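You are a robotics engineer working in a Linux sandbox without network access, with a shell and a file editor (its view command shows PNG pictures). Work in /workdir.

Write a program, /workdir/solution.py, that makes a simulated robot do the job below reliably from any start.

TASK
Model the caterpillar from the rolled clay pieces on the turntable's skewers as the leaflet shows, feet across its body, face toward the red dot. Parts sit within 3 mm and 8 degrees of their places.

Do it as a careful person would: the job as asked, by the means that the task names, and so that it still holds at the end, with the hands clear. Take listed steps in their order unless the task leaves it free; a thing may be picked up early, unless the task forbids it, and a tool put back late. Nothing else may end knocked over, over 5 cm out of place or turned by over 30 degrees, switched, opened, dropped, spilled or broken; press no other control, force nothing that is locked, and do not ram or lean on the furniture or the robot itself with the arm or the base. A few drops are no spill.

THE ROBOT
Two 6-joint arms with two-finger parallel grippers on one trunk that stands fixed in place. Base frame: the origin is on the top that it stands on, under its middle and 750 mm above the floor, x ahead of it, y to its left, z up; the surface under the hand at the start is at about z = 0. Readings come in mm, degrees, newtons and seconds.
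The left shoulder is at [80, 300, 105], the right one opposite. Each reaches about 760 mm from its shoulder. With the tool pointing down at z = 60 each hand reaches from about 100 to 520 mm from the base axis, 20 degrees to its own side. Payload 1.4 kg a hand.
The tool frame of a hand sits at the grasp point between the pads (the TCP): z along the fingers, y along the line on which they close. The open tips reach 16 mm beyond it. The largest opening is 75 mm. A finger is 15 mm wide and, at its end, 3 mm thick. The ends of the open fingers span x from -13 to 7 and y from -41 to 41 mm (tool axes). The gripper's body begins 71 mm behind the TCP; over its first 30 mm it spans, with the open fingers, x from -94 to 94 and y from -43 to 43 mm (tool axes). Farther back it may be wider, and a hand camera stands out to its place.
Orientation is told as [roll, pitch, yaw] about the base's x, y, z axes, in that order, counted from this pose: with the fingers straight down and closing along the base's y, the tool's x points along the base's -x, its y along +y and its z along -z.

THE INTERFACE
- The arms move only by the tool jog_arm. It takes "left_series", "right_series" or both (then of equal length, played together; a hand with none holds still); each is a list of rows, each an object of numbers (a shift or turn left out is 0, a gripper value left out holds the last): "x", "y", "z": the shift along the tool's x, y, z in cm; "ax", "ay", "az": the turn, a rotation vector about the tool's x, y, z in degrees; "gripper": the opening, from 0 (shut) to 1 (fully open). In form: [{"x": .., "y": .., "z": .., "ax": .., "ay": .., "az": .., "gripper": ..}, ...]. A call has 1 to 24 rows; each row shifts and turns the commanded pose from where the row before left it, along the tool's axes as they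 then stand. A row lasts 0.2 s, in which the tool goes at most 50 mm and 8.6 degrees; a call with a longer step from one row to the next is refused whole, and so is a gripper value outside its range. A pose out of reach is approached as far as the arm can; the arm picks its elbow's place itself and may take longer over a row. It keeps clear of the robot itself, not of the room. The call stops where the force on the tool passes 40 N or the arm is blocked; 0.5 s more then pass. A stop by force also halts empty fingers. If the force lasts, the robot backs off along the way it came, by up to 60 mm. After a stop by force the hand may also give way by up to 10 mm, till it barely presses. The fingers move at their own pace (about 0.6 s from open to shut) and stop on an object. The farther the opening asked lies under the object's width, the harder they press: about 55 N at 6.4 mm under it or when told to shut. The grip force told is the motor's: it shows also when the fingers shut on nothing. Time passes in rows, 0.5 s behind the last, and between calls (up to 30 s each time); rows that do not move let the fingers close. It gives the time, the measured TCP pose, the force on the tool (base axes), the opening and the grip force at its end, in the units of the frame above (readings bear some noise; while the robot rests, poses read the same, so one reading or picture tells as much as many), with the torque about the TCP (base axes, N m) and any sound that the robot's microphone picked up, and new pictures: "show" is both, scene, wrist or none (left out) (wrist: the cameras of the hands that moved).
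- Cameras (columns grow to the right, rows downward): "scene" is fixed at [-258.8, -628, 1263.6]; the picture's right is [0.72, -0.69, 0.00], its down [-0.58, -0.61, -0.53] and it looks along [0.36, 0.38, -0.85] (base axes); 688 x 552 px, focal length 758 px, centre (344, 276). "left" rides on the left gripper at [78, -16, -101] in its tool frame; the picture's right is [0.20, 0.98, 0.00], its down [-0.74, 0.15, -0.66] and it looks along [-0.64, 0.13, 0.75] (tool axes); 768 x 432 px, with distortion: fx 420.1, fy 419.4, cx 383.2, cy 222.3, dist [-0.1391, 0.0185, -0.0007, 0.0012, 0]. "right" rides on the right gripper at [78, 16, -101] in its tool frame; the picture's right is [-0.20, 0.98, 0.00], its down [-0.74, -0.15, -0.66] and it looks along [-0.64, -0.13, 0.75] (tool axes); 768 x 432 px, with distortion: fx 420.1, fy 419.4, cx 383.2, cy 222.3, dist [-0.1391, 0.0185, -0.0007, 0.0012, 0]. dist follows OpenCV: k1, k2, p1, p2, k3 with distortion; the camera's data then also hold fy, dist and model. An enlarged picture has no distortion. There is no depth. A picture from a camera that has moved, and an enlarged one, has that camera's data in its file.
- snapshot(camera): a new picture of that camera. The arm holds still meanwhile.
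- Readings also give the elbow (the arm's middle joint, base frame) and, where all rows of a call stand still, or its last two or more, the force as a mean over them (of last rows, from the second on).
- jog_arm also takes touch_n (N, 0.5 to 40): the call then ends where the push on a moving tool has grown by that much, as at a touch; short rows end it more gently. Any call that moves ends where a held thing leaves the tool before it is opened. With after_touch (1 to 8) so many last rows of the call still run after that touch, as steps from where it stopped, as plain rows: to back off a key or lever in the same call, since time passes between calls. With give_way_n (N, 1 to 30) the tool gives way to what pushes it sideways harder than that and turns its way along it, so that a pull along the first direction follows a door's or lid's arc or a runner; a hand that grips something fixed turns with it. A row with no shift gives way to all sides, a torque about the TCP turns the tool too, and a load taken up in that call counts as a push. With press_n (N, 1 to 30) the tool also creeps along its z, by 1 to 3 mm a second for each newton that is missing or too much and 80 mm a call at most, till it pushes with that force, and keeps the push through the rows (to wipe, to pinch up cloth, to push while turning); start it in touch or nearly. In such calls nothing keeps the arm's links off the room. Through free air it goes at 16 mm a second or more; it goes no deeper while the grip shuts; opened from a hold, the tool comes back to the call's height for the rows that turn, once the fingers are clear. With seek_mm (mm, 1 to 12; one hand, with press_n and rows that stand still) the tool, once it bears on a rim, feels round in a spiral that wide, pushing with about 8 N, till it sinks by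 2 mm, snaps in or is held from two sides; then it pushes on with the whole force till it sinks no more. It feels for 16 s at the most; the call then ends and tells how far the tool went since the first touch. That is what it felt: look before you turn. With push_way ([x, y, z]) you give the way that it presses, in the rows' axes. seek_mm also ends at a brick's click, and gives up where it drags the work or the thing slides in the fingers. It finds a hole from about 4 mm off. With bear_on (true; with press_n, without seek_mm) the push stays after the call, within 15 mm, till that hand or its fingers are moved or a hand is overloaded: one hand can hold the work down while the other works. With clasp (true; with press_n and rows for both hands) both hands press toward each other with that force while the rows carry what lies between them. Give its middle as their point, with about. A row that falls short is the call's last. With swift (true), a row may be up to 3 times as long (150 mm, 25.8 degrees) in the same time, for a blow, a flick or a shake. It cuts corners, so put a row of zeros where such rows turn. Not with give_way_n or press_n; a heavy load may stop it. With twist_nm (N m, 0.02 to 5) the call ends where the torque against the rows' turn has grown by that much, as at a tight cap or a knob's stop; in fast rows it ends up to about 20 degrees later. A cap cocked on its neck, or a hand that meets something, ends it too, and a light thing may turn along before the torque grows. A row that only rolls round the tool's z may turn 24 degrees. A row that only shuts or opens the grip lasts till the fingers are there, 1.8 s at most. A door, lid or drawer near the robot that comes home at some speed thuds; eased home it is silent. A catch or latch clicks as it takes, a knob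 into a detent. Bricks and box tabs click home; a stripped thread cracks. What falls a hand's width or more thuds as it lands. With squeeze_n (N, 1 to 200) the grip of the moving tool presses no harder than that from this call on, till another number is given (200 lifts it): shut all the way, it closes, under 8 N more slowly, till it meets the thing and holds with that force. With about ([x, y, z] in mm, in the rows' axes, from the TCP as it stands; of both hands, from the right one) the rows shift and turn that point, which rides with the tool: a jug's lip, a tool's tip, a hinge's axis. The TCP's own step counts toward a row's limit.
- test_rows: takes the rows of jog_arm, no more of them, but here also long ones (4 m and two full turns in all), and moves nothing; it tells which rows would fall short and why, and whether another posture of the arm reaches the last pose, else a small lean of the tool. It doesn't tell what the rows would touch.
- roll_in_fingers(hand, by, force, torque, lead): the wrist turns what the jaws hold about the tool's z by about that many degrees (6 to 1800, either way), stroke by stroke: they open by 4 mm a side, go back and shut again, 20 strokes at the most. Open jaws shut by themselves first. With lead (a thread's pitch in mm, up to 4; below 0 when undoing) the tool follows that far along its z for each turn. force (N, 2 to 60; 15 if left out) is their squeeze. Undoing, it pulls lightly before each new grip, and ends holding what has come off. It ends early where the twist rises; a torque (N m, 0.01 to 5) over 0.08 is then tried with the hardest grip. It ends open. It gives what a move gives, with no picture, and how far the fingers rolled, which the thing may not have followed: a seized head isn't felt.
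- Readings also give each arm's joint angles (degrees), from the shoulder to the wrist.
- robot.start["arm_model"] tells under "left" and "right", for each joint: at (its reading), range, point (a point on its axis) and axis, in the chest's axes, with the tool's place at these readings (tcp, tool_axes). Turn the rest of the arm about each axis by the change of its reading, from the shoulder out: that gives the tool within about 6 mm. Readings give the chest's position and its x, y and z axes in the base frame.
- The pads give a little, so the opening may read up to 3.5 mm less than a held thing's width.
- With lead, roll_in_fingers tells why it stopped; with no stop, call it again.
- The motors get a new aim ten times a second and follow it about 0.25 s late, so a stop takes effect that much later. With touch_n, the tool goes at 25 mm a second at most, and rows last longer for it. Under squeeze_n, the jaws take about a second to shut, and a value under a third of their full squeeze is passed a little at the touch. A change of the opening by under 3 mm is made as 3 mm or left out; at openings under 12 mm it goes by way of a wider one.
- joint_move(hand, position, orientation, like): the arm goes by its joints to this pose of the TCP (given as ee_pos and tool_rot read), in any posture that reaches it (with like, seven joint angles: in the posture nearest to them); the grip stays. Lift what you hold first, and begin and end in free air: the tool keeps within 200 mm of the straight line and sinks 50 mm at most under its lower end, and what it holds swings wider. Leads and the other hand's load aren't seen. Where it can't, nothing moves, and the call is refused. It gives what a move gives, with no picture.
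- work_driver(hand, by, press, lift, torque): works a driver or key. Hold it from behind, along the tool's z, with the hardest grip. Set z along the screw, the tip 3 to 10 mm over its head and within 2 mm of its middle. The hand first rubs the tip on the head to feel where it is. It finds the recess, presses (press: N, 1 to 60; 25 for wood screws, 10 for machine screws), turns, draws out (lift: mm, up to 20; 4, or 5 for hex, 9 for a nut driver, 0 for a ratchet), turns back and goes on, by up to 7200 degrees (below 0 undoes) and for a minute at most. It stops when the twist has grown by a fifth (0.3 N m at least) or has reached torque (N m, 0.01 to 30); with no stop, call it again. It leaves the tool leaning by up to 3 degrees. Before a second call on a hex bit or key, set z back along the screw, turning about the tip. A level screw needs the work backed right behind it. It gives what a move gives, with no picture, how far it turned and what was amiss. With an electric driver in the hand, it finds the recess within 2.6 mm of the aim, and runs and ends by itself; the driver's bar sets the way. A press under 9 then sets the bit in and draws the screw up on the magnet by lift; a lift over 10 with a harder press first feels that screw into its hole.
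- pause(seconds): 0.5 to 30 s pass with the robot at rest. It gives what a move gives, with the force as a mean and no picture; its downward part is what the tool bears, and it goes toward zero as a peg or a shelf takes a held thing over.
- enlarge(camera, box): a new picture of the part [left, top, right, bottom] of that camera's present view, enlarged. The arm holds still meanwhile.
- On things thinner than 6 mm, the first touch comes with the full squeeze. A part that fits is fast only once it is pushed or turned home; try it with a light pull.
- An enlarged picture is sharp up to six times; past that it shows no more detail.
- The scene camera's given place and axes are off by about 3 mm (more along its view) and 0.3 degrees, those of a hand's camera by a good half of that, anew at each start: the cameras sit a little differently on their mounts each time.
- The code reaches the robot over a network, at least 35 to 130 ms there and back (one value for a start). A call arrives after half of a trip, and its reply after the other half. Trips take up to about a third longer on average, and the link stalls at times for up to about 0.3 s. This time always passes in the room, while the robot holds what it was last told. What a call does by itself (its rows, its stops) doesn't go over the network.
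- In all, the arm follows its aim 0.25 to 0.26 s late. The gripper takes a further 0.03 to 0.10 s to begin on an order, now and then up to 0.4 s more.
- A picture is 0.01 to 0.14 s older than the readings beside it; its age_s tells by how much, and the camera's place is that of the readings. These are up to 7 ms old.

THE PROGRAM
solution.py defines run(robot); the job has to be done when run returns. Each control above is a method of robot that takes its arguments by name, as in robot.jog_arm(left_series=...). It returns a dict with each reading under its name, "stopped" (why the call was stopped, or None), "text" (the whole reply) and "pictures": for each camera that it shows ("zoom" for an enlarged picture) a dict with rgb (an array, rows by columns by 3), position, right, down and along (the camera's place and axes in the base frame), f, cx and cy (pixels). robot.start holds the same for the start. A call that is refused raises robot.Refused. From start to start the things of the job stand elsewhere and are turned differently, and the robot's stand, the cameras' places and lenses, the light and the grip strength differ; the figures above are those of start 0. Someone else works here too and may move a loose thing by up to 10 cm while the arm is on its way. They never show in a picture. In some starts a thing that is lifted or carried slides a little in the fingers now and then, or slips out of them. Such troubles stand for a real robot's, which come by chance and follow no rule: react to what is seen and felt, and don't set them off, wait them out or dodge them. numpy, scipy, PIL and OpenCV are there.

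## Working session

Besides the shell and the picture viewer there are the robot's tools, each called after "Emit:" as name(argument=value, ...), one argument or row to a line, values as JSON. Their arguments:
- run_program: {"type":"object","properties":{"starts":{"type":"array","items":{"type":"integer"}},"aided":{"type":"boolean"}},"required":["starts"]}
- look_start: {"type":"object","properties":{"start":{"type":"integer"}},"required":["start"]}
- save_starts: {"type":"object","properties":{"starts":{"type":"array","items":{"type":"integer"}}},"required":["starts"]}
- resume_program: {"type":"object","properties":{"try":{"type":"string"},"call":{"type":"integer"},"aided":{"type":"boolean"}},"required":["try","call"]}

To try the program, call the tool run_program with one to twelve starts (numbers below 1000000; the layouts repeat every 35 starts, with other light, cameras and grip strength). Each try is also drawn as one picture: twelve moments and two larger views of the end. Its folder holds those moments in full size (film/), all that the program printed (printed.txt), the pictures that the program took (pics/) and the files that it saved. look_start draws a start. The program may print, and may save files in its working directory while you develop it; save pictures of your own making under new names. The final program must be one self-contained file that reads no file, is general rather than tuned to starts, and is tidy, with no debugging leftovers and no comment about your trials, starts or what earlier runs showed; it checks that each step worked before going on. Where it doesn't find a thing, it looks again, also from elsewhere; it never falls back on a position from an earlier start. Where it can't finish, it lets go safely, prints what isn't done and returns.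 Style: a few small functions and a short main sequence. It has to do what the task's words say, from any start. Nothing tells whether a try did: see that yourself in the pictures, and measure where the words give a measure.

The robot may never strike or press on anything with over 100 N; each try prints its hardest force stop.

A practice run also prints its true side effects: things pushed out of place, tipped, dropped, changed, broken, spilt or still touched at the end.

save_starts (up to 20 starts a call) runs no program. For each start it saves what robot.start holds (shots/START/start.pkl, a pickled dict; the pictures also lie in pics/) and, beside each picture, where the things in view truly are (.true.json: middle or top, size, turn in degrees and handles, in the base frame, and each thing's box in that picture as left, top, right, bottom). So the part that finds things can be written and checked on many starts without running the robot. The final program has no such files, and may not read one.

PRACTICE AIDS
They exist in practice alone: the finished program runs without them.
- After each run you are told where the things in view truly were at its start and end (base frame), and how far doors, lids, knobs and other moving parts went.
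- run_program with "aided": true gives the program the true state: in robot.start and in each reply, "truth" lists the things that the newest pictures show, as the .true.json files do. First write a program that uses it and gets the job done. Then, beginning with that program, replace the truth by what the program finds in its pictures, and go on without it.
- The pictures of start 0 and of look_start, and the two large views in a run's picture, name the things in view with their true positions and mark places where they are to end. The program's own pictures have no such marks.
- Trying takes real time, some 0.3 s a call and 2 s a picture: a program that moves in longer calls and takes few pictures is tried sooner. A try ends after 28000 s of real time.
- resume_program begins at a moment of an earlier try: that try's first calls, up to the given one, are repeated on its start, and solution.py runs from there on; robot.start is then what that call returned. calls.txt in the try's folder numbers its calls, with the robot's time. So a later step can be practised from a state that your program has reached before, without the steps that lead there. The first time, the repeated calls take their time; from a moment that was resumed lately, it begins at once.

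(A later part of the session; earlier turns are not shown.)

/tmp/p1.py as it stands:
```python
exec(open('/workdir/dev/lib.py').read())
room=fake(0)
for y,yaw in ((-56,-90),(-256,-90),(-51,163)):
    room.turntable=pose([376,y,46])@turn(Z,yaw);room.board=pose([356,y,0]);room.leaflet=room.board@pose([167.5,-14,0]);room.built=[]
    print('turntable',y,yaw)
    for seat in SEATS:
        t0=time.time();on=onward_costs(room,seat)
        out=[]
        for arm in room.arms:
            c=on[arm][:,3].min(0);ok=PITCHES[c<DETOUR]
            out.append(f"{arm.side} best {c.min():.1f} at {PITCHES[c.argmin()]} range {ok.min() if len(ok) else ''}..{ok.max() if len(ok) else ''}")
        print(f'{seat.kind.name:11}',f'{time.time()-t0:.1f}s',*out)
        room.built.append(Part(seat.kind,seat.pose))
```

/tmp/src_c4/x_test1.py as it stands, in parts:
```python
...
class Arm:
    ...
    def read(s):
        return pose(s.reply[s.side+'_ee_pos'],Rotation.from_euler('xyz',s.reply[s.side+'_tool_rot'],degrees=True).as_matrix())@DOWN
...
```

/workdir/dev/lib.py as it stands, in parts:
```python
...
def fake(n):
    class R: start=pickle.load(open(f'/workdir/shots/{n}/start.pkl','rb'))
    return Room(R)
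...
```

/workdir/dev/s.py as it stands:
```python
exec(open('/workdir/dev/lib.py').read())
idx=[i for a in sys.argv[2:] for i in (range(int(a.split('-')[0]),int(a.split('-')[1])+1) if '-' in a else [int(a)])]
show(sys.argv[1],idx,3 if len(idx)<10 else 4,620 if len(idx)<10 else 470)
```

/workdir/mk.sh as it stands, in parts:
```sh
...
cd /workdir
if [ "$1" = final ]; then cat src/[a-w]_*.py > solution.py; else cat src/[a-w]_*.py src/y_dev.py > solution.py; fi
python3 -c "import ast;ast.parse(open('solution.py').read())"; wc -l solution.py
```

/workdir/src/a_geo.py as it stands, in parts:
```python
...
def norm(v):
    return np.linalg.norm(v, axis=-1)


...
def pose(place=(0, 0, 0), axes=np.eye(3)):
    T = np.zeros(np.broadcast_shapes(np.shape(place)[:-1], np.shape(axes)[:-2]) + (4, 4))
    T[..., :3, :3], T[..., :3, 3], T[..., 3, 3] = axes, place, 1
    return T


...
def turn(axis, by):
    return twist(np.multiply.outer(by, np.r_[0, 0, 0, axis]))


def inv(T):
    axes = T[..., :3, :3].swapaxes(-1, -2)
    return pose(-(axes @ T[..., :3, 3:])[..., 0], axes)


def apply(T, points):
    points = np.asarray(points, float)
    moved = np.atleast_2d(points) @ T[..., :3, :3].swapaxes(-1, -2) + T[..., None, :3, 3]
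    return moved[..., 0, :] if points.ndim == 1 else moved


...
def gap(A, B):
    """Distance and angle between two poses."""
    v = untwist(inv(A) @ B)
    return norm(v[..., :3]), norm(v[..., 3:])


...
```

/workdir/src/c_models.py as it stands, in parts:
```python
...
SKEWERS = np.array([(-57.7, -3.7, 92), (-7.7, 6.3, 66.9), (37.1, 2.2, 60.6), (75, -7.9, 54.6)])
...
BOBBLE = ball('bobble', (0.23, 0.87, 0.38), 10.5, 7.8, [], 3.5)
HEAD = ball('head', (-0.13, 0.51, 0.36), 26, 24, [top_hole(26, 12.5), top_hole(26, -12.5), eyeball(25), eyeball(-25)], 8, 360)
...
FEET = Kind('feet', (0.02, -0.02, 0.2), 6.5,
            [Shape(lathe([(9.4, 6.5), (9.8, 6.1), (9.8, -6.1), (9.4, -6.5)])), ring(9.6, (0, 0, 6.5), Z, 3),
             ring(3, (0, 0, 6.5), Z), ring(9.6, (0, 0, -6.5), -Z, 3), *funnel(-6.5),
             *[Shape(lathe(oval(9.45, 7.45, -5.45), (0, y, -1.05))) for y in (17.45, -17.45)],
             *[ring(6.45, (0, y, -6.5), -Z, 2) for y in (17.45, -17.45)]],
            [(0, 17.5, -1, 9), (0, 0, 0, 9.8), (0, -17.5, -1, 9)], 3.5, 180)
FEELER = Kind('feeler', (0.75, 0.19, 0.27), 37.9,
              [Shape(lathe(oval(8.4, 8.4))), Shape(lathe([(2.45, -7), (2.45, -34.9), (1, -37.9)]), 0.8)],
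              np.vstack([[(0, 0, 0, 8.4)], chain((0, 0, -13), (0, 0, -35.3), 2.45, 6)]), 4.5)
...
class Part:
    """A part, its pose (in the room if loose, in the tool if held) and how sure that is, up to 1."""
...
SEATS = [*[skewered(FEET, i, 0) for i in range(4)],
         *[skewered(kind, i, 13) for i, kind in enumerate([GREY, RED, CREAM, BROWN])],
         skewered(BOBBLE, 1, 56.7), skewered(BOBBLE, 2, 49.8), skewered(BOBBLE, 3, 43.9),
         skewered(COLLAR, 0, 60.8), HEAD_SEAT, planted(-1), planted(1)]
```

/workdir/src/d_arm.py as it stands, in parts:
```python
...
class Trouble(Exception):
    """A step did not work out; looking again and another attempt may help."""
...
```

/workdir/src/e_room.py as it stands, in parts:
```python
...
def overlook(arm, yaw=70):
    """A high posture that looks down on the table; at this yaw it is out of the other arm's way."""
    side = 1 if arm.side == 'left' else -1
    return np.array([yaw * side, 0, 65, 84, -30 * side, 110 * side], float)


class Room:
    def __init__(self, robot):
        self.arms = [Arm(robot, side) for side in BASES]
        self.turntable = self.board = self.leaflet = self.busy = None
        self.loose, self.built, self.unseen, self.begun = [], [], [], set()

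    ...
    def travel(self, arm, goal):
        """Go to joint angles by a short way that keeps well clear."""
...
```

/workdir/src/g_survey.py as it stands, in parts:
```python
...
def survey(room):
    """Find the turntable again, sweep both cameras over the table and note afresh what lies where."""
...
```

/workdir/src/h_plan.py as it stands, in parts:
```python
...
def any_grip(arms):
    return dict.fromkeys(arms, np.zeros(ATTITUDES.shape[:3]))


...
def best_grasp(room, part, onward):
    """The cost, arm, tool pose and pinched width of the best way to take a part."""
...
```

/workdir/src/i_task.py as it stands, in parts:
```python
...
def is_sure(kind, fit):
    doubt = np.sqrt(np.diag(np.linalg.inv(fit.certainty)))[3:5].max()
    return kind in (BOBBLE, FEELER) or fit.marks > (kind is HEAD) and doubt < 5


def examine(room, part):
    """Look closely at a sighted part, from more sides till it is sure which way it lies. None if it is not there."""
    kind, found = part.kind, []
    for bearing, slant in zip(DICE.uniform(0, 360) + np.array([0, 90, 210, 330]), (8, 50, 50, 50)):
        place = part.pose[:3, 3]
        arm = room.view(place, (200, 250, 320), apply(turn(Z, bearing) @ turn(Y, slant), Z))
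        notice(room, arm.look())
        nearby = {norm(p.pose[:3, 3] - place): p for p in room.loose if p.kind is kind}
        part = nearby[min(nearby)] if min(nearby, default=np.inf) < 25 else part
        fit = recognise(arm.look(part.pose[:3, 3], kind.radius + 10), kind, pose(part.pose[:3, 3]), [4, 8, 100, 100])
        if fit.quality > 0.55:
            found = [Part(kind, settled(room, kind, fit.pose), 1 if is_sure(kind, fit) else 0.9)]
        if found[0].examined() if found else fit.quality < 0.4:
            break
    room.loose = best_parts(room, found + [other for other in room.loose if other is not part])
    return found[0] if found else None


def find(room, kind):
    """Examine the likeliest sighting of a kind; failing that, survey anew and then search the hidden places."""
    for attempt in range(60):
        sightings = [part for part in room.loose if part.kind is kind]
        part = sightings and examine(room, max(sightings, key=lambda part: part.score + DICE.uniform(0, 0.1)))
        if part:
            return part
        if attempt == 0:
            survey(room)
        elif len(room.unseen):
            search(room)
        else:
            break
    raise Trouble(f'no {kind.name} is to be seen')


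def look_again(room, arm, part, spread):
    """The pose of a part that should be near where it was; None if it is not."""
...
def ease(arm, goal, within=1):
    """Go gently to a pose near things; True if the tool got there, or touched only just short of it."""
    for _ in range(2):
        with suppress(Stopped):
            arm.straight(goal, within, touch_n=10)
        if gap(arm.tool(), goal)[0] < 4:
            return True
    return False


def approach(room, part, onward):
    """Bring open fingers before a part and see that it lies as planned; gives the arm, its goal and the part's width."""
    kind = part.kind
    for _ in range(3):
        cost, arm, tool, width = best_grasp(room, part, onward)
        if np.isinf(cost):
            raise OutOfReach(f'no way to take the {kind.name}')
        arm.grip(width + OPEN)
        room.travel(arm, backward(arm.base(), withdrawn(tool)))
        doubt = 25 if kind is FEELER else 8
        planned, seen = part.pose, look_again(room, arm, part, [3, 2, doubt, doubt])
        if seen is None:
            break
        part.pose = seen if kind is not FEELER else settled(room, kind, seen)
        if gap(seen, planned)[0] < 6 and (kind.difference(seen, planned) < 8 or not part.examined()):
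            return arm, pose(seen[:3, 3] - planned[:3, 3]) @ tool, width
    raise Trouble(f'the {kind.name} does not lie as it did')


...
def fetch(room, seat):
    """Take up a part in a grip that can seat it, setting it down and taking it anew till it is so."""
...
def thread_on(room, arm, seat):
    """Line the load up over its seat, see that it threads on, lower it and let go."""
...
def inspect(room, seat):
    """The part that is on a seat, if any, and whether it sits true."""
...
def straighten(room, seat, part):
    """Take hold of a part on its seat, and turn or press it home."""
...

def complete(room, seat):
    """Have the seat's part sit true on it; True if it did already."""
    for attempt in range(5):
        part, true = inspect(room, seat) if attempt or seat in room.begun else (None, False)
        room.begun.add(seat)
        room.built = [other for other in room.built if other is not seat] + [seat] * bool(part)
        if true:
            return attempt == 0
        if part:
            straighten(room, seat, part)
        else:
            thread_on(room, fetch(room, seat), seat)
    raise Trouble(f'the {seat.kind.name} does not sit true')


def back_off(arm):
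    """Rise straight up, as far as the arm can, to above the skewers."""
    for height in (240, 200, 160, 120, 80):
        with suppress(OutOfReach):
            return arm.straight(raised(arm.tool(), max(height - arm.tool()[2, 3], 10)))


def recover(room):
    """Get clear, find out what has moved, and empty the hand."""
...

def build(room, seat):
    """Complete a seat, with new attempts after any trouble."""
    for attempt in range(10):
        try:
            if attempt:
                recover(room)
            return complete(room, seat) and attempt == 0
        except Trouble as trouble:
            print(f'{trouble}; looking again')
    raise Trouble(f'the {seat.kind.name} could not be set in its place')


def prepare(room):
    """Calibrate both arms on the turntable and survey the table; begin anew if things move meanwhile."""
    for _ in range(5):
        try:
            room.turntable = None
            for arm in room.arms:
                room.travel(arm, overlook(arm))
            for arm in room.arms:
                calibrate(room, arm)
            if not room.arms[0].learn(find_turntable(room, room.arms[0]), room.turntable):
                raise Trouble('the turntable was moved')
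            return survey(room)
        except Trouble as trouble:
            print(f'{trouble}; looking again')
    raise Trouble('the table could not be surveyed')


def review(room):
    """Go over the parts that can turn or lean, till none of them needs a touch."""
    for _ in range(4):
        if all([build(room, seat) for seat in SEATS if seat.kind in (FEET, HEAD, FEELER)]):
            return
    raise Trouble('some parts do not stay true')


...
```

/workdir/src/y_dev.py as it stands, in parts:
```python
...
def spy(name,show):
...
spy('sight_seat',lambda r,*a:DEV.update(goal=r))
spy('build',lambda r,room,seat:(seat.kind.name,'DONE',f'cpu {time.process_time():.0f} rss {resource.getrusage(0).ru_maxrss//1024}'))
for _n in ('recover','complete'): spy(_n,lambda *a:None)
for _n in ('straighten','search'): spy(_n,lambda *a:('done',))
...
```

```bash
cd /workdir && cat > /tmp/p2.py <<'E'
exec(open('/workdir/dev/lib.py').read())
room=fake(0)
def att(T): return f'pitch {np.degrees(np.arcsin(T[2,0])):.0f} slant {np.degrees(np.arcsin(T[2,1])):.0f} yaw {np.degrees(np.arctan2(T[1,1],T[0,1])):.0f}'
for y,yaw in ((-56,-90),(-256,-90),(58,-90),(-51,163)):
    room.turntable=pose([376,y,46])@turn(Z,yaw);room.board=pose([356,y,0]);room.leaflet=room.board@pose([167.5,-14,0]);room.built=list(SEATS)
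    print('turntable',y,yaw)
    for seat in SEATS:
        if seat.kind not in (FEET,HEAD,FEELER): continue
        out=[]
        for spin in ((0,20,50) if seat.kind is not FEELER else (0,)):
            part=Part(seat.kind,room.turntable@seat.pose@turn(Z,spin))
            c,arm,tool,w=best_grasp(room,part,any_grip(room.arms));out.append(f'{c:.1f} {arm.side[0]} {att(tool)} w{w}' if c<99 else 'inf')
        print(f'{seat.kind.name:8}',' | '.join(out))
E
time python3 /tmp/p2.py; sed -i 's/room.built.append(Part(seat.kind,seat.pose))/room.built.append(seat)/' /tmp/p1.py; python3 /tmp/p1.py | tail -32
```

```text
turntable -56 -90
feet     inf | 8.8 l pitch -60 slant 0 yaw 20 w54.0 | 4.9 l pitch -60 slant 0 yaw 50 w54.0
feet     inf | inf | inf
feet     2.9 r pitch -30 slant 0 yaw -180 w54.0 | inf | inf
feet     1.8 r pitch -60 slant 0 yaw -180 w54.0 | 2.2 r pitch 10 slant 0 yaw 20 w54.0 | inf
head     1.0 l pitch 57 slant 15 yaw -75 w52.0 | 1.0 l pitch -40 slant 0 yaw 65 w52.0 | 1.0 l pitch 50 slant 0 yaw -70 w52.0
feeler   1.0 r pitch -50 slant 0 yaw -180 w17.0
feeler   1.0 r pitch -60 slant 0 yaw -180 w17.0
turntable -256 -90
feet     inf | 8.9 l pitch -60 slant 0 yaw 20 w54.0 | 4.6 r pitch -60 slant 0 yaw 50 w54.0
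feet     inf | inf | inf
feet     2.8 r pitch -30 slant 0 yaw -180 w54.0 | inf | inf
feet     2.0 r pitch 10 slant 0 yaw 0 w54.0 | 1.9 r pitch 10 slant 0 yaw 20 w54.0 | inf
head     1.0 r pitch 57 slant -15 yaw -135 w52.0 | 1.0 r pitch -80 slant 0 yaw 80 w52.0 | 1.0 r pitch 10 slant 15 yaw 20 w52.0
feeler   1.1 l pitch -80 slant 0 yaw 0 w17.0
feeler   1.1 r pitch -70 slant 0 yaw 150 w17.0
turntable 58 -90
feet     inf | 8.6 l pitch -60 slant 0 yaw 20 w54.0 | 4.8 l pitch -60 slant 0 yaw 50 w54.0
feet     inf | inf | inf
feet     2.9 r pitch -30 slant 0 yaw -180 w54.0 | inf | inf
feet     1.9 r pitch -60 slant 0 yaw -180 w54.0 | 2.0 r pitch -60 slant 0 yaw -160 w54.0 | inf
head     1.0 l pitch -0 slant -15 yaw 165 w52.0 | 1.0 l pitch -70 slant 0 yaw 80 w52.0 | 1.0 r pitch -80 slant 0 yaw 140 w52.0
feeler   1.1 l pitch -60 slant 0 yaw 15 w17.0
feeler   1.1 r pitch -70 slant 0 yaw -180 w17.0
turntable -51 163
feet     inf | inf | inf
feet     inf | inf | inf
feet     2.5 l pitch -30 slant 0 yaw 73 w54.0 | inf | inf
feet     1.9 r pitch 10 slant 0 yaw -107 w54.0 | 2.0 r pitch -60 slant 0 yaw 93 w54.0 | inf
head     1.0 l pitch -80 slant 0 yaw 28 w53.0 | 1.0 l pitch -50 slant 0 yaw 33 w52.0 | 1.0 r pitch 19 slant -15 yaw -132 w52.0
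feeler   1.2 r pitch -40 slant 0 yaw 88 w17.0
feeler   1.0 r pitch -80 slant 0 yaw 103 w17.0
turntable -256 -90
feet        0.0s left best inf at -180 range .. right best 8.6 at -30 range -40..20
feet        0.1s left best inf at -180 range .. right best 4.4 at -20 range -40..30
feet        0.1s left best inf at -180 range .. right best 2.0 at 0 range -40..20
feet        0.1s left best inf at -180 range .. right best 1.5 at 0 range -40..10
grey ball   0.3s left best inf at -180 range .. right best 2.2 at 60 range -40..70
red ball    0.3s left best inf at -180 range .. right best 3.4 at 20 range -40..50
cream ball  0.3s left best inf at -180 range .. right best 1.9 at 0 range -40..70
brown ball  0.2s left best inf at -180 range .. right best 1.5 at 0 range -40..70
bobble      0.1s left best inf at -180 range .. right best 2.6 at -20 range -40..50
bobble      0.1s left best inf at -180 range .. right best 1.9 at 0 range -40..60
bobble      0.1s left best inf at -180 range .. right best 1.8 at 0 range -40..70
collar      0.1s left best inf at -180 range .. right best 2.7 at -20 range -40..70
head        0.4s left best inf at -180 range .. right best 2.7 at 60 range -40..70
feeler      0.0s left best inf at -180 range .. right best 5.5 at 60 range 50..70
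feeler      0.0s left best inf at -180 range .. right best 12.3 at 60 range 50..60
turntable -51 163
feet        0.1s left best 15.8 at 50 range 50..50 right best 11.6 at -40 range -40..-30
feet        0.1s left best 6.0 at 30 range -40..40 right best 5.2 at -30 range -40..30
feet        0.1s left best 4.6 at -30 range -40..40 right best 2.7 at -20 range -40..60
feet        0.1s left best 2.8 at -20 range -40..60 right best 1.7 at 0 range -40..60
grey ball   0.4s left best 11.6 at 50 range -40..50 right best 5.3 at 40 range -40..60
red ball    0.5s left best 9.6 at -30 range -40..-30 right best 4.9 at -30 range -40..50
cream ball  0.5s left best 4.9 at -30 range -40..-20 right best 3.5 at 20 range -40..70
brown ball  0.4s left best 4.5 at -20 range -40..70 right best 3.2 at -20 range -40..70
bobble      0.1s left best 4.7 at 60 range -40..70 right best 4.7 at -30 range -40..70
bobble      0.1s left best 4.4 at 20 range -40..70 right best 2.7 at -20 range -40..60
bobble      0.1s left best 2.9 at -20 range -40..70 right best 2.7 at -20 range -40..70
collar      0.1s left best 6.9 at 50 range -40..60 right best 4.9 at -30 range -40..60
head        0.3s left best 3.9 at 60 range -40..70 right best 4.4 at 50 range -40..60
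feeler      0.1s left best 9.4 at 70 range 50..70 right best 3.9 at 70 range 50..80
feeler      0.0s left best 11.8 at 60 range 50..60 right best inf at -180 range ..
real	0m4.603s
user	0m4.615s
sys	0m0.128s
```

```bash
cd /workdir && python3 - <<'E'
def sub(f,a,b,n=1):
    s=open('src/'+f).read(); assert s.count(a)>=1,(f,a); open('src/'+f,'w').write(s.replace(a,b) if n==0 else s.replace(a,b,n))
s=open('src/i_task.py').read()
i,j=s.index('def complete(room, seat):'),s.index('def back_off(')
s=s[:i]+'''def doubt(room, seat, within=65):
    """Have a seat inspected next, and then those so near it whose parts can turn or lean."""
    near = [other for other in room.built if other.kind in (FEET, HEAD, FEELER) and gap(other.pose, seat.pose)[0] < within]
    room.doubted = list(dict.fromkeys([seat] + near + room.doubted))


def put_on(room, seat):
    thread_on(room, fetch(room, seat), seat)
    doubt(room, seat)


def verify(room, seat):
    """Note whether a seat's part is on it, and set it right if need be. A part once seen on a skewer stays there."""
    covered = seat.kind is FEET and SEATS[SEATS.index(seat) + 4] in room.built
    part, true = (None, False) if covered else inspect(room, seat)
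    room.doubted.remove(seat)
    if part:
        room.faults[seat] = 0 if true else room.faults.get(seat, 0) + 1
    stays = part or seat in room.faults and seat.kind is not FEELER
    room.built = [other for other in room.built if other is not seat] + [seat] * bool(stays)
    if part and 0 < room.faults[seat] < 6:
        doubt(room, seat)
        straighten(room, seat, part)


'''+s[j:]
i,j=s.index('def build(room, seat):'),s.index('def prepare(')
s=s[:i]+s[j:]
i=s.index('def review(room):')
s=s[:i]+'''def build(room):
    """Put on the parts in their order and inspect them; after any trouble, look round and go on."""
    troubles = recoveries = 0
    for _ in range(200):
        todo = room.doubted + [seat for seat in SEATS if seat not in room.built]
        if not todo or troubles > 15:
            return
        try:
            if recoveries < troubles:
                recover(room)
                recoveries = troubles
            (verify if room.doubted else put_on)(room, todo[0])
        except Trouble as trouble:
            print(f'{trouble}; looking again')
            doubt(room, todo[0], np.inf)
            troubles += 1


def withdraw(room):
    """Set down what a hand still holds, and get the arms out of the way."""
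    for _ in range(3):
        with suppress(Trouble):
            if any(arm.load for arm in room.arms):
                recover(room)
            return room.travel(room.busy, overlook(room.busy))


def report(room):
    missing = [seat.kind.name for seat in SEATS if seat not in room.built]
    askew = [seat.kind.name for seat in room.built if room.faults.get(seat, 1)]
    print(f'Not done. Missing: {missing}. Not seen to sit true: {askew}.' if missing or askew else 'The caterpillar is done.')


def run(robot):
    room = Room(robot)
    if prepare(room):
        build(room)
    withdraw(room)
    report(room)
'''
s=s.replace('''            return survey(room)
''','''            survey(room)
            return True
''').replace('''    raise Trouble('the table could not be surveyed')
''','''    return False
''')
s=s.replace('''        if fit.quality > 0.55:
            found = [''','''        threaded = norm(apply(room.turntable, SKEWERS)[:, :2] - fit.pose[:2, 3]).min() < 5
        if fit.quality > 0.55 and not threaded:
            found = [''')
s=s.replace('''    doubt = np.sqrt(np.diag(np.linalg.inv(fit.certainty)))[3:5].max()
    return kind in (BOBBLE, FEELER) or fit.marks > (kind is HEAD) and doubt < 5''','''    tilt_error = np.sqrt(np.diag(np.linalg.inv(fit.certainty)))[3:5].max()
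    return kind in (BOBBLE, FEELER) or fit.marks > (kind is HEAD) and tilt_error < 5''')
s=s.replace('''        doubt = 25 if kind is FEELER else 8
        planned, seen = part.pose, look_again(room, arm, part, [3, 2, doubt, doubt])''','''        planned, seen = part.pose, look_again(room, arm, part, [3, 2, 25, 25] if kind is FEELER else [3, 2, 8, 8])''')
open('src/i_task.py','w').write(s)
sub('e_room.py','self.loose, self.built, self.unseen, self.begun = [], [], [], set()','''self.loose, self.unseen = [], []  # parts that lie about, and places that no picture has shown well
        self.built, self.doubted, self.faults = [], [], {}  # seats: filled, to be inspected, how often found askew''')
s=open('src/y_dev.py').read()
s=s.replace("spy('build',","spy('put_on',").replace("('recover','complete')","('recover','verify')")
open('src/y_dev.py','w').write(s)
E
./mk.sh
```

```text
1506 solution.py
```

Emit:
run_program(
  starts=[2,4,7,14],
  aided=true,
)

```text
start 2: the program ran to its end; ended at 2405 s after 1625 calls; force stops 0; side effects: none; picture: runs/015_start2/film.png
truly, at the start (base frame, mm): modelling turntable middle [326.0, -106.0, 74.0], turned -90.0 degrees; pair of clay feet middle [117.0, 39.0, 7.0], turned 154.0 degrees; grey clay ball middle [156.0, 133.0, 34.0], turned 179.0 degrees; pair of clay feet middle [281.0, 396.0, 7.0], turned -16.0 degrees; red clay ball middle [414.0, 205.0, 32.0], turned 4.0 degrees; yellow clay bobble middle [112.0, -196.0, 9.0], turned 151.0 degrees; pair of clay feet middle [319.0, 196.0, 17.0], turned 97.0 degrees; cream clay ball middle [371.0, 120.0, 29.0], turned -38.0 degrees; yellow clay bobble middle [399.0, -449.0, 19.0], turned -104.0 degrees; brown clay ball middle [331.0, 385.0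, 17.0], turned -20.0 degrees; yellow clay bobble middle [152.0, -408.0, 19.0], turned -55.0 degrees; blue clay collar middle [316.0, -243.0, 16.0], turned -156.0 degrees; green clay head middle [293.0, -483.0, 35.0], turned 97.0 degrees; red clay feeler middle [274.0, -361.0, 16.0], turned 120.0 degrees; red clay feeler middle [201.0, -306.0, 16.0], turned 112.0 degrees; caterpillar ware board middle [306.0, -106.0, 12.0], turned -90.0 degrees
truly, at the end (base frame, mm): modelling turntable middle [326.0, -106.0, 74.0], turned -90.0 degrees; pair of clay feet middle [327.0, -143.0, 53.0], turned 90.0 degrees; grey clay ball middle [322.0, -47.0, 83.0], turned 132.0 degrees; pair of clay feet middle [318.0, -181.0, 53.0], turned 91.0 degrees; red clay ball middle [332.0, -97.0, 81.0], turned -26.0 degrees; pair of clay feet middle [332.0, -98.0, 53.0], turned 90.0 degrees; cream clay ball middle [328.0, -143.0, 78.0], turned -63.0 degrees; yellow clay bobble middle [329.0, -143.0, 105.0], turned -98.0 degrees; pair of clay feet middle [322.0, -48.0, 53.0], turned -90.0 degrees; brown clay ball middle [318.0, -180.0, 74.0], turned -69.0 degrees; yellow clay bobble middle [318.0, -180.0, 99.0], turned -165.0 degrees; blue clay collar middle [322.0, -48.0, 112.0], turned 160.0 degrees; green clay head middle [322.0, -47.0, 143.0], turned -90.0 degrees; red clay feeler middle [320.0, -62.0, 174.0], turned 45.0 degrees; red clay feeler middle [324.0, -36.0, 174.0], turned 15.0 degrees
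the fingers missed the bobble; looking again
the fingers missed the bobble; looking again
no free way for the right arm; looking again
the fingers missed the bobble; looking again
the fingers missed the bobble; looking again
no way to take the feeler; looking again
no way to take the feeler; looking again
the feeler has slipped; looking again
the turntable is not where it was; looking again
no feeler is to be seen; looking again
Not done. Missing: []. Not seen to sit true: ['feeler', 'feeler'].
built 15 t 2404.8 calls 1625 pics 566

start 4: the program ran to its end; ended at 2625 s after 1778 calls; force stops 0; side effects: none; picture: runs/015_start4/film.png
truly, at the start (base frame, mm): modelling turntable middle [372.0, -39.0, 74.0], turned -90.0 degrees; grey clay ball middle [480.0, 333.0, 34.0], turned -129.0 degrees; pair of clay feet middle [199.0, 208.0, 17.0], turned -69.0 degrees; red clay ball middle [355.0, 351.0, 32.0], turned 154.0 degrees; yellow clay bobble middle [164.0, -318.0, 9.0], turned 137.0 degrees; pair of clay feet middle [309.0, 122.0, 17.0], turned -113.0 degrees; cream clay ball middle [383.0, 183.0, 29.0], turned 158.0 degrees; yellow clay bobble middle [287.0, -280.0, 19.0], turned 59.0 degrees; pair of clay feet middle [220.0, 354.0, 17.0], turned 115.0 degrees; brown clay ball middle [371.0, 292.0, 25.0], turned -45.0 degrees; yellow clay bobble middle [227.0, -405.0, 19.0], turned -177.0 degrees; blue clay collar middle [300.0, -436.0, 16.0], turned 153.0 degrees; green clay head middle [431.0, -289.0, 35.0], turned 147.0 degrees; red clay feeler middle [185.0, -142.0, 23.0], turned 155.0 degrees; red clay feeler middle [242.0, -306.0, 16.0], turned -92.0 degrees; caterpillar ware board middle [352.0, -39.0, 12.0], turned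 -90.0 degrees
truly, at the end (base frame, mm): modelling turntable middle [372.0, -39.0, 74.0], turned -90.0 degrees; pair of clay feet middle [364.0, -113.0, 53.0], turned 93.0 degrees; grey clay ball middle [368.0, 20.0, 83.0], turned 177.0 degrees; pair of clay feet middle [374.0, -76.0, 53.0], turned -90.0 degrees; red clay ball middle [378.0, -30.0, 81.0], turned 38.0 degrees; yellow clay bobble middle [182.0, -269.0, 9.0], turned 166.0 degrees; pair of clay feet middle [368.0, 19.0, 53.0], turned -90.0 degrees; cream clay ball middle [374.0, -76.0, 78.0], turned 143.0 degrees; yellow clay bobble middle [378.0, -31.0, 112.0], turned -6.0 degrees; pair of clay feet middle [378.0, -30.0, 53.0], turned 92.0 degrees; brown clay ball middle [365.0, -113.0, 74.0], turned -44.0 degrees; yellow clay bobble middle [375.0, -75.0, 105.0], turned -59.0 degrees; blue clay collar middle [300.0, -436.0, 16.0], turned 153.0 degrees; green clay head middle [431.0, -289.0, 35.0], turned 147.0 degrees; red clay feeler middle [168.0, -162.0, 6.0], turned 92.0 degrees; red clay feeler middle [236.0, -307.0, 16.0], turned -95.0 degrees
no grip serves to seat the feet; looking again
the fingers missed the bobble; looking again
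the fingers missed the bobble; looking again
the right arm stopped: stopped in row 4 (right hand): the held thing left the tool; the commanded pose is now the measured one; looking again
the fingers missed the bobble; looking again
the fingers missed the bobble; looking again
the fingers missed the bobble; looking again
the fingers missed the bobble; looking again
the fingers missed the bobble; looking again
the fingers missed the bobble; looking again
the fingers missed the bobble; looking again
the fingers missed the bobble; looking again
the fingers missed the bobble; looking again
the fingers missed the bobble; looking again
the fingers missed the bobble; looking again
the fingers missed the bobble; looking again
Not done. Missing: ['bobble', 'collar', 'head', 'feeler', 'feeler']. Not seen to sit true: [].
built 10 t 2625.1 calls 1778 pics 518

start 7: the program ran to its end; ended at 1414 s after 974 calls; force stops 0; side effects: none; picture: runs/015_start7/film.png
truly, at the start (base frame, mm): modelling turntable middle [376.0, -56.0, 74.0], turned -90.0 degrees; pair of clay feet middle [319.0, 293.0, 17.0], turned -43.0 degrees; grey clay ball middle [237.0, 245.0, 34.0], turned -65.0 degrees; pair of clay feet middle [421.0, 298.0, 17.0], turned 122.0 degrees; red clay ball middle [294.0, 161.0, 32.0], turned 175.0 degrees; yellow clay bobble middle [182.0, -217.0, 9.0], turned 141.0 degrees; pair of clay feet middle [199.0, 135.0, 17.0], turned -7.0 degrees; cream clay ball middle [553.0, 257.0, 19.0], turned 76.0 degrees; yellow clay bobble middle [377.0, -354.0, 19.0], turned 121.0 degrees; pair of clay feet middle [255.0, 335.0, 17.0], turned 31.0 degrees; brown clay ball middle [463.0, 172.0, 25.0], turned 176.0 degrees; yellow clay bobble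 middle [300.0, -476.0, 9.0], turned 90.0 degrees; blue clay collar middle [299.0, -398.0, 16.0], turned -1.0 degrees; green clay head middle [435.0, -310.0, 35.0], turned -73.0 degrees; red clay feeler middle [254.0, -270.0, 16.0], turned -142.0 degrees; red clay feeler middle [186.0, -169.0, 6.0], turned -9.0 degrees
truly, at the end (base frame, mm): modelling turntable middle [376.0, -56.0, 74.0], turned -90.0 degrees; pair of clay feet middle [382.0, -48.0, 53.0], turned -91.0 degrees; grey clay ball middle [371.0, 2.0, 83.0], turned -121.0 degrees; pair of clay feet middle [371.0, 2.0, 53.0], turned 89.0 degrees; red clay ball middle [382.0, -48.0, 81.0], turned 128.0 degrees; yellow clay bobble middle [182.0, -217.0, 9.0], turned 141.0 degrees; pair of clay feet middle [368.0, -131.0, 53.0], turned -90.0 degrees; cream clay ball middle [377.0, -93.0, 78.0], turned -39.0 degrees; yellow clay bobble middle [377.0, -354.0, 19.0], turned 121.0 degrees; pair of clay feet middle [378.0, -94.0, 53.0], turned 90.0 degrees; brown clay ball middle [368.0, -131.0, 74.0], turned 108.0 degrees; yellow clay bobble middle [381.0, -48.0, 112.0], turned -153.0 degrees; blue clay collar middle [299.0, -398.0, 16.0], turned -1.0 degrees; green clay head middle [435.0, -310.0, 35.0], turned -73.0 degrees; red clay feeler middle [254.0, -270.0, 16.0], turned -142.0 degrees; red clay feeler middle [186.0, -169.0, 6.0], turned -9.0 degrees
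the red ball does not lie as it did; looking again
no way to take the bobble; looking again
no way to take the bobble; looking again
no way to take the bobble; looking again
no way to take the bobble; looking again
no way to take the bobble; looking again
no way to take the bobble; looking again
no way to take the bobble; looking again
no way to take the bobble; looking again
no way to take the bobble; looking again
no way to take the bobble; looking again
no way to take the bobble; looking again
no way to take the bobble; looking again
no way to take the bobble; looking again
no way to take the bobble; looking again
no way to take the bobble; looking again
Not done. Missing: ['bobble', 'bobble', 'collar', 'head', 'feeler', 'feeler']. Not seen to sit true: [].
built 9 t 1414.2 calls 974 pics 377

start 14: the program ran to its end; ended at 1592 s after 1188 calls; force stops 0; side effects: none; picture: runs/015_start14/film.png
truly, at the start (base frame, mm): modelling turntable middle [376.0, -256.0, 74.0], turned -90.0 degrees; pair of clay feet middle [180.0, -45.0, 10.0], turned 85.0 degrees; grey clay ball middle [554.0, 64.0, 24.0], turned 5.0 degrees; pair of clay feet middle [455.0, -26.0, 17.0], turned -150.0 degrees; red clay ball middle [350.0, 139.0, 32.0], turned 23.0 degrees; yellow clay bobble middle [263.0, -593.0, 19.0], turned 37.0 degrees; pair of clay feet middle [99.0, -71.0, 7.0], turned -115.0 degrees; cream clay ball middle [341.0, 57.0, 29.0], turned -65.0 degrees; yellow clay bobble middle [362.0, -675.0, 9.0], turned -49.0 degrees; pair of clay feet middle [214.0, 123.0, 17.0], turned 180.0 degrees; brown clay ball middle [279.0, 139.0, 25.0], turned 109.0 degrees; yellow clay bobble middle [199.0, -467.0, 19.0], turned -125.0 degrees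; blue clay collar middle [404.0, -566.0, 16.0], turned -24.0 degrees; green clay head middle [436.0, -472.0, 35.0], turned -139.0 degrees; red clay feeler middle [312.0, -426.0, 16.0], turned -46.0 degrees; red clay feeler middle [452.0, -584.0, 16.0], turned 96.0 degrees
truly, at the end (base frame, mm): modelling turntable middle [376.0, -256.0, 74.0], turned -90.0 degrees; pair of clay feet middle [368.0, -331.0, 53.0], turned -90.0 degrees; grey clay ball middle [371.0, -198.0, 83.0], turned -76.0 degrees; pair of clay feet middle [373.0, -198.0, 53.0], turned -90.0 degrees; red clay ball middle [382.0, -247.0, 81.0], turned -26.0 degrees; yellow clay bobble middle [367.0, -331.0, 99.0], turned -102.0 degrees; pair of clay feet middle [378.0, -293.0, 53.0], turned -90.0 degrees; cream clay ball middle [377.0, -292.0, 78.0], turned 158.0 degrees; yellow clay bobble middle [378.0, -293.0, 105.0], turned -9.0 degrees; pair of clay feet middle [382.0, -248.0, 53.0], turned -92.0 degrees; brown clay ball middle [367.0, -331.0, 74.0], turned 175.0 degrees; yellow clay bobble middle [382.0, -248.0, 112.0], turned -23.0 degrees; blue clay collar middle [372.0, -198.0, 112.0], turned -40.0 degrees; green clay head middle [372.0, -197.0, 143.0], turned -91.0 degrees; red clay feeler middle [374.0, -213.0, 174.0], turned 14.0 degrees; red clay feeler middle [374.0, -187.0, 174.0], turned -16.0 degrees
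the head cannot be made out; looking again
the right arm cannot reach there; looking again
Not done. Missing: []. Not seen to sit true: ['feeler', 'feeler'].
built 15 t 1591.5 calls 1188 pics 388
```

```bash
cd /workdir; grep -E "DONE" runs/015_start14/dev.txt | tail -1; grep -n -m1 -B22 -A6 "fingers missed" runs/015_start2/dev.txt | cut -c1-200; grep -n -m1 -B8 "no way to take" runs/015_start7/dev.txt | cut -c1-200
```

```text
[928 t1233 v296] put_on feeler DONE cpu 214 rss 382
215-[434 t631 v130] best_seating pitch 1 slant 0 2.0
216-[434 t631 v130] best_seating pitch 1 slant 0 2.0
217-[436 t636 v131]    measure_load brown ball q1.00 m1 at [ 311.1 -174.2  154.1] tilt 1 moved [ 0.  -0.1 -0.1] 0.2 true [318.0, -179.0, 156.0] 3 -69.0
218-[437 t636 v132] sight_turntable [ 1.5  0.6 -0.4 -0.2  0.2 -0.2]
219-[438 t637 v132]       straight 1.5 1 err [-1.   0.7 -0.3] 0.5deg F [-0.7 -0.1  0.2] 32.8
220-[439 t637 v133]    measure_load brown ball q1.00 m1 at [ 309.4 -175.3  122.2] tilt 1 moved [-0.   0.   0.1] 0.2 true [317.0, -180.0, 124.0] 2 -70.0
221-[444 t642 v133]       straight 0.7 5 err [-0.2 -0.2  0.1] 0.3deg F [-1.1 -0.3 -0.5] 32.8
222-[446 t643 v133]       straight 1.5 2 err [-0.2  0.1  1.4] 0.3deg F [ 0.4  0.  -0.4] 32.8
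223-[447 t643 v134]    measure_load brown ball q0.99 m1 at [ 310.3 -175.9  107.9] tilt 1 moved [-0.  0.  0.] 0.6 true [318.0, -182.0, 110.0] 2 -70.0
224-[448 t644 v134]       straight 2 1 err [-0.   0.8 -0.1] 0.4deg F [ 0.9 -0.3 -0.2] 32.8
225-[449 t646 v134]       straight 2 1 err [ 0.  -0.3  0.5] 0.5deg F [0.7 0.2 0.2] 32.8
226-[450 t646 v134]       straight 2 1 err [ 0.1 -0.1 -0.6] 0.1deg F [ 0.4  0.5 -0.3] 32.8
227-[452 t649 v134] put_on brown ball DONE cpu 104 rss 309
228-[454 t652 v135] sight_turntable [ 1.2 -0.3  0.7 -0.1 -0.2  0.3]
229-[455 t652 v136]    inspect brown ball q0.88 m0 at [ 311.4 -175.    73.4] tilt 2 moved [ 1.2  0.7 -1. ] 2.1 true [318.0, -180.0, 74.0] 0 -69.0
230-[455 t652 v136] inspect brown ball True [-0.7  1.2 -1.   1.9  0.4 -1. ]
231-[458 t656 v138]    examine bobble q1.00 m2 at [ 102.2 -187.2   10.4] tilt 179 moved [0.2 0.8 2.6] 179.3 true [112.0, -196.0, 9.0] 180 151.0
232-[458 t656 v138] best_grasp bobble 45.4 right pitch 39 slant 0 21.0
233-[462 t667 v139]    approach bobble q1.00 m2 at [ 102.6 -186.7   10.5] tilt 180 moved [0.4 0.4 0. ] 0.3 true [112.0, -196.0, 9.0] 180 151.0
234-[468 t672 v139]       straight 2 6 err [-31.4  23.8  22.4] 15.3deg F [-1.2  1.9  2.2] 30.7
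235-[474 t677 v139]       straight 1 6 err [-43.7  26.8  37.8] 15.3deg F [-1.9  2.7  2.3] 30.7
236-[480 t681 v139]       straight 1 6 err [-43.7  26.8  37.8] 15.3deg F [-0.7  1.7  1.4] 30.7
237:[482 t683 v139] put_on TROUBLE Trouble the fingers missed the bobble ['put_on', 'fetch', 'grasp']
238-[509 t722 v151] survey 7 bobbl 0.73 [ 102 -188] colla 0.69 [ 308 -238] feele 0.67 [ 178 -304] bobbl 0.66 [ 140 -402] feele 0.66 [ 250 -364] bobbl 0.64 [ 386 -446] head 0.61 [ 280 -478]
239-[511 t734 v152] sight_turntable [ 0.5  1.1  0.7  0.1 -0.1  0.1]
240-[512 t734 v153]    inspect bobble q0.06 m0 at [325.8 -92.5 105.2] tilt 0 moved [-0.5 -0.1 -6. ] 3.9 true [112.0, -196.0, 9.0] 180 151.0
241-[512 t734 v153] inspect bobble False None
242-[515 t737 v155]    examine bobble q1.00 m2 at [ 102.3 -187.1   10.7] tilt 180 moved [0.3 0.9 2.9] 179.7 true [112.0, -196.0, 9.0] 180 151.0
243-[515 t737 v155] best_grasp bobble 45.1 left pitch -40 slant -0 21.0
243-[518 t710 v155]    measure_load bobble q1.00 m0 at [376.7 -46.3 114.2] tilt 1 moved [-0.3  0.1  0.3] 0.4 true [381.0, -48.0, 115.0] 1 -153.0
244-[519 t711 v155]       straight 2 1 err [ 0.8 -0.3 -0.4] 0.2deg F [0.7 0.9 0.9] 19.9
245-[521 t714 v155] put_on bobble DONE cpu 113 rss 312
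246-[523 t716 v156] sight_turntable [0.9 2.4 1.4 0.1 0.1 0. ]
247-[524 t716 v157]    inspect bobble q1.00 m0 at [377.2 -47.2 111.6] tilt 0 moved [ 0.2  0.5 -0.3] 0.2 true [381.0, -48.0, 112.0] 0 -153.0
248-[524 t716 v157] inspect bobble True [-0.5  0.2 -0.3  0.1  0.1 -0.2]
249-[527 t720 v159]    examine bobble q1.00 m0 at [ 177.8 -220.7    7.3] tilt 0 moved [-0.2 -0.7 -0.5] 0.6 true [182.0, -217.0, 9.0] 0 141.0
250-[527 t720 v159] best_grasp bobble inf left pitch -0 slant -45 inf
251:[527 t720 v159] put_on TROUBLE OutOfReach no way to take the bobble ['put_on', 'fetch', 'grasp', 'approach']
```

```bash
cd /workdir && sed -n '458,476p' runs/015_start2/calls.txt | cut -c1-260; grep -c . runs/015_start2/calls.txt; grep -E "best_grasp|straight [12] 6 err" runs/015_start2/dev.txt | awk '/bobble/{f=1} f' | head -30 | cut -c1-150; echo; grep -E "best_grasp bobble|straight 2 6 err" runs/015_start4/dev.txt | head -24 | cut -c1-150
```

```text
458 656.5 s enlarge
459 658.4 s jog_arm
460 664.6 s jog_arm
461 667.1 s jog_arm
462 667.2 s enlarge
463 668.2 s jog_arm
464 668.9 s jog_arm
465 669.7 s jog_arm
466 670.5 s jog_arm
467 671.2 s jog_arm
468 672.0 s jog_arm
469 672.8 s jog_arm
470 673.5 s jog_arm
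471 674.3 s jog_arm
472 675.1 s jog_arm
473 675.9 s jog_arm
474 676.6 s jog_arm
475 677.4 s jog_arm
476 678.2 s jog_arm
1625
[458 t656 v138] best_grasp bobble 45.4 right pitch 39 slant 0 21.0
[468 t672 v139]       straight 2 6 err [-31.4  23.8  22.4] 15.3deg F [-1.2  1.9  2.2] 30.7
[474 t677 v139]       straight 1 6 err [-43.7  26.8  37.8] 15.3deg F [-1.9  2.7  2.3] 30.7
[480 t681 v139]       straight 1 6 err [-43.7  26.8  37.8] 15.3deg F [-0.7  1.7  1.4] 30.7
[515 t737 v155] best_grasp bobble 45.1 left pitch -40 slant -0 21.0
[528 t753 v156]       straight 1 6 err [0.1 6.3 0.7] 0.9deg F [ 0.2  1.  -1. ] 29.9
[534 t758 v156]       straight 1 6 err [0.  6.1 0.8] 0.8deg F [ 0.5  0.3 -0.5] 29.9
[567 t810 v171] best_grasp bobble 45.2 right pitch 39 slant 0 21.0
[600 t861 v187] best_grasp bobble 45.2 left pitch -40 slant -0 21.0
[611 t874 v188]       straight 1 6 err [0.8 5.3 7.8] 0.5deg F [-0.4  0.9  0.6] 29.9
[617 t879 v188]       straight 1 6 err [0.8 5.1 7.9] 0.5deg F [0.7 0.8 0.5] 29.9
[650 t931 v203] best_grasp bobble 45.3 right pitch 39 slant 0 21.0
[660 t946 v204]       straight 2 6 err [-29.7  14.8  38.3] 13.5deg F [-1.1  0.9  2.4] 30.7
[666 t951 v204]       straight 1 6 err [-41.6  19.   53.6] 13.5deg F [-1.8  1.6  2.9] 31.0
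[672 t956 v204]       straight 1 6 err [-41.6  19.   53.6] 13.5deg F [-0.6  0.6  3.2] 31.0
[707 t1013 v220] best_grasp bobble 45.1 left pitch -40 slant -0 21.0
[718 t1027 v221]       straight 1 6 err [0.6 0.9 2.2] 0.4deg F [ 0.2  0.4 -0.3] 29.9
[728 t1044 v222]       straight 1 6 err [-0.1  0.2  0.5] 0.3deg F [-0.1  2.6  3.6] 20.0
[733 t1050 v224] best_grasp bobble 8.9 left pitch -41 slant 0 21.0
[766 t1097 v234] best_grasp bobble 1.7 right pitch 0 slant 0 21.0
[797 t1131 v244] best_grasp bobble 1.6 right pitch -0 slant 0 21.0
[828 t1170 v254] best_grasp collar 4.6 right pitch -20 slant -0 40.0
[861 t1212 v264] best_grasp head 1.4 right pitch -0 slant -15 52.0
[897 t1256 v274] best_grasp feeler inf left pitch 70 slant -14 inf
[935 t1318 v293] best_grasp feeler inf left pitch 66 slant -16 inf
[972 t1375 v312] best_grasp feeler 39.4 right pitch 24 slant 15 17.0
[983 t1392 v313]       straight 1 6 err [-0.6 -0.3  1.1] 0.5deg F [3.8 0.6 6.8] 26.7
[1032 t1470 v333] best_grasp feeler 5.6 right pitch -21 slant -0 17.0
[1058 t1499 v343] best_grasp feeler 0.0 right pitch -45 slant 2 17.0
[1061 t1505 v344] best_grasp feeler 0.0 right pitch -80 slant 8 17.0

[152 t262 v46]       straight 2 6 err [0.3 0.8 2.1] 0.6deg F [0.6 0.7 1. ] 63.0
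[678 t1043 v198] best_grasp bobble 4.6 right pitch -30 slant 0 21.0
[710 t1084 v208] best_grasp bobble 45.3 right pitch 40 slant -1 21.0
[719 t1094 v209]       straight 2 6 err [ -7.4 -12.   18.9] 1.2deg F [0.  0.9 0.2] 30.4
[766 t1158 v225] best_grasp bobble 46.3 right pitch 40 slant 0 21.0
[777 t1178 v226]       straight 2 6 err [  4.3 -31.3  21.2] 7.5deg F [0.2 0.1 0.8] 30.4
[824 t1249 v242] best_grasp bobble 45.3 right pitch 40 slant -1 21.0
[842 t1277 v246] best_grasp bobble 35.6 right pitch -51 slant -0 21.0
[895 t1357 v264] best_grasp bobble 2.8 right pitch -20 slant 0 21.0
[925 t1393 v274] best_grasp bobble 41.3 right pitch -45 slant -8 21.0
[946 t1424 v278] best_grasp bobble 37.4 right pitch -42 slant 9 21.0
[993 t1508 v296] best_grasp bobble 37.3 left pitch -42 slant -0 21.0
[1017 t1545 v300] best_grasp bobble 3.4 right pitch -10 slant -0 21.0
[1125 t1682 v329] best_grasp bobble 57.7 right pitch -5 slant 16 21.0
[1136 t1702 v330]       straight 2 6 err [ 7.1 -8.2 44. ] 4.9deg F [0.1 0.  0.5] 31.7
[1182 t1765 v346] best_grasp bobble 57.6 right pitch -5 slant 16 21.0
[1193 t1785 v347]       straight 2 6 err [ 3.2 -2.3 46. ] 4.4deg F [-0.2 -0.6  0.2] 31.7
[1239 t1846 v363] best_grasp bobble 57.5 right pitch -5 slant 16 21.0
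[1250 t1866 v364]       straight 2 6 err [ 4.9 -3.8 43.7] 4.2deg F [ 0.5 -0.3  0.8] 31.7
[1296 t1930 v380] best_grasp bobble 57.3 right pitch -5 slant 16 21.0
[1307 t1950 v381]       straight 2 6 err [ 5.5 -4.7 44.6] 5.2deg F [-1.  -0.5  0.2] 31.7
[1353 t2012 v397] best_grasp bobble 57.3 right pitch -5 slant 16 21.0
[1364 t2032 v398]       straight 2 6 err [ 5.2 -4.8 45. ] 5.9deg F [ 0.2 -1.1  1. ] 31.7
[1410 t2096 v414] best_grasp bobble 57.2 right pitch -5 slant 16 21.0
```

```bash
cd /workdir && python3 dev/s.py 015_start2 137-141 145; cp viz/m.png viz/m1.png
```

```text
(no output)
```

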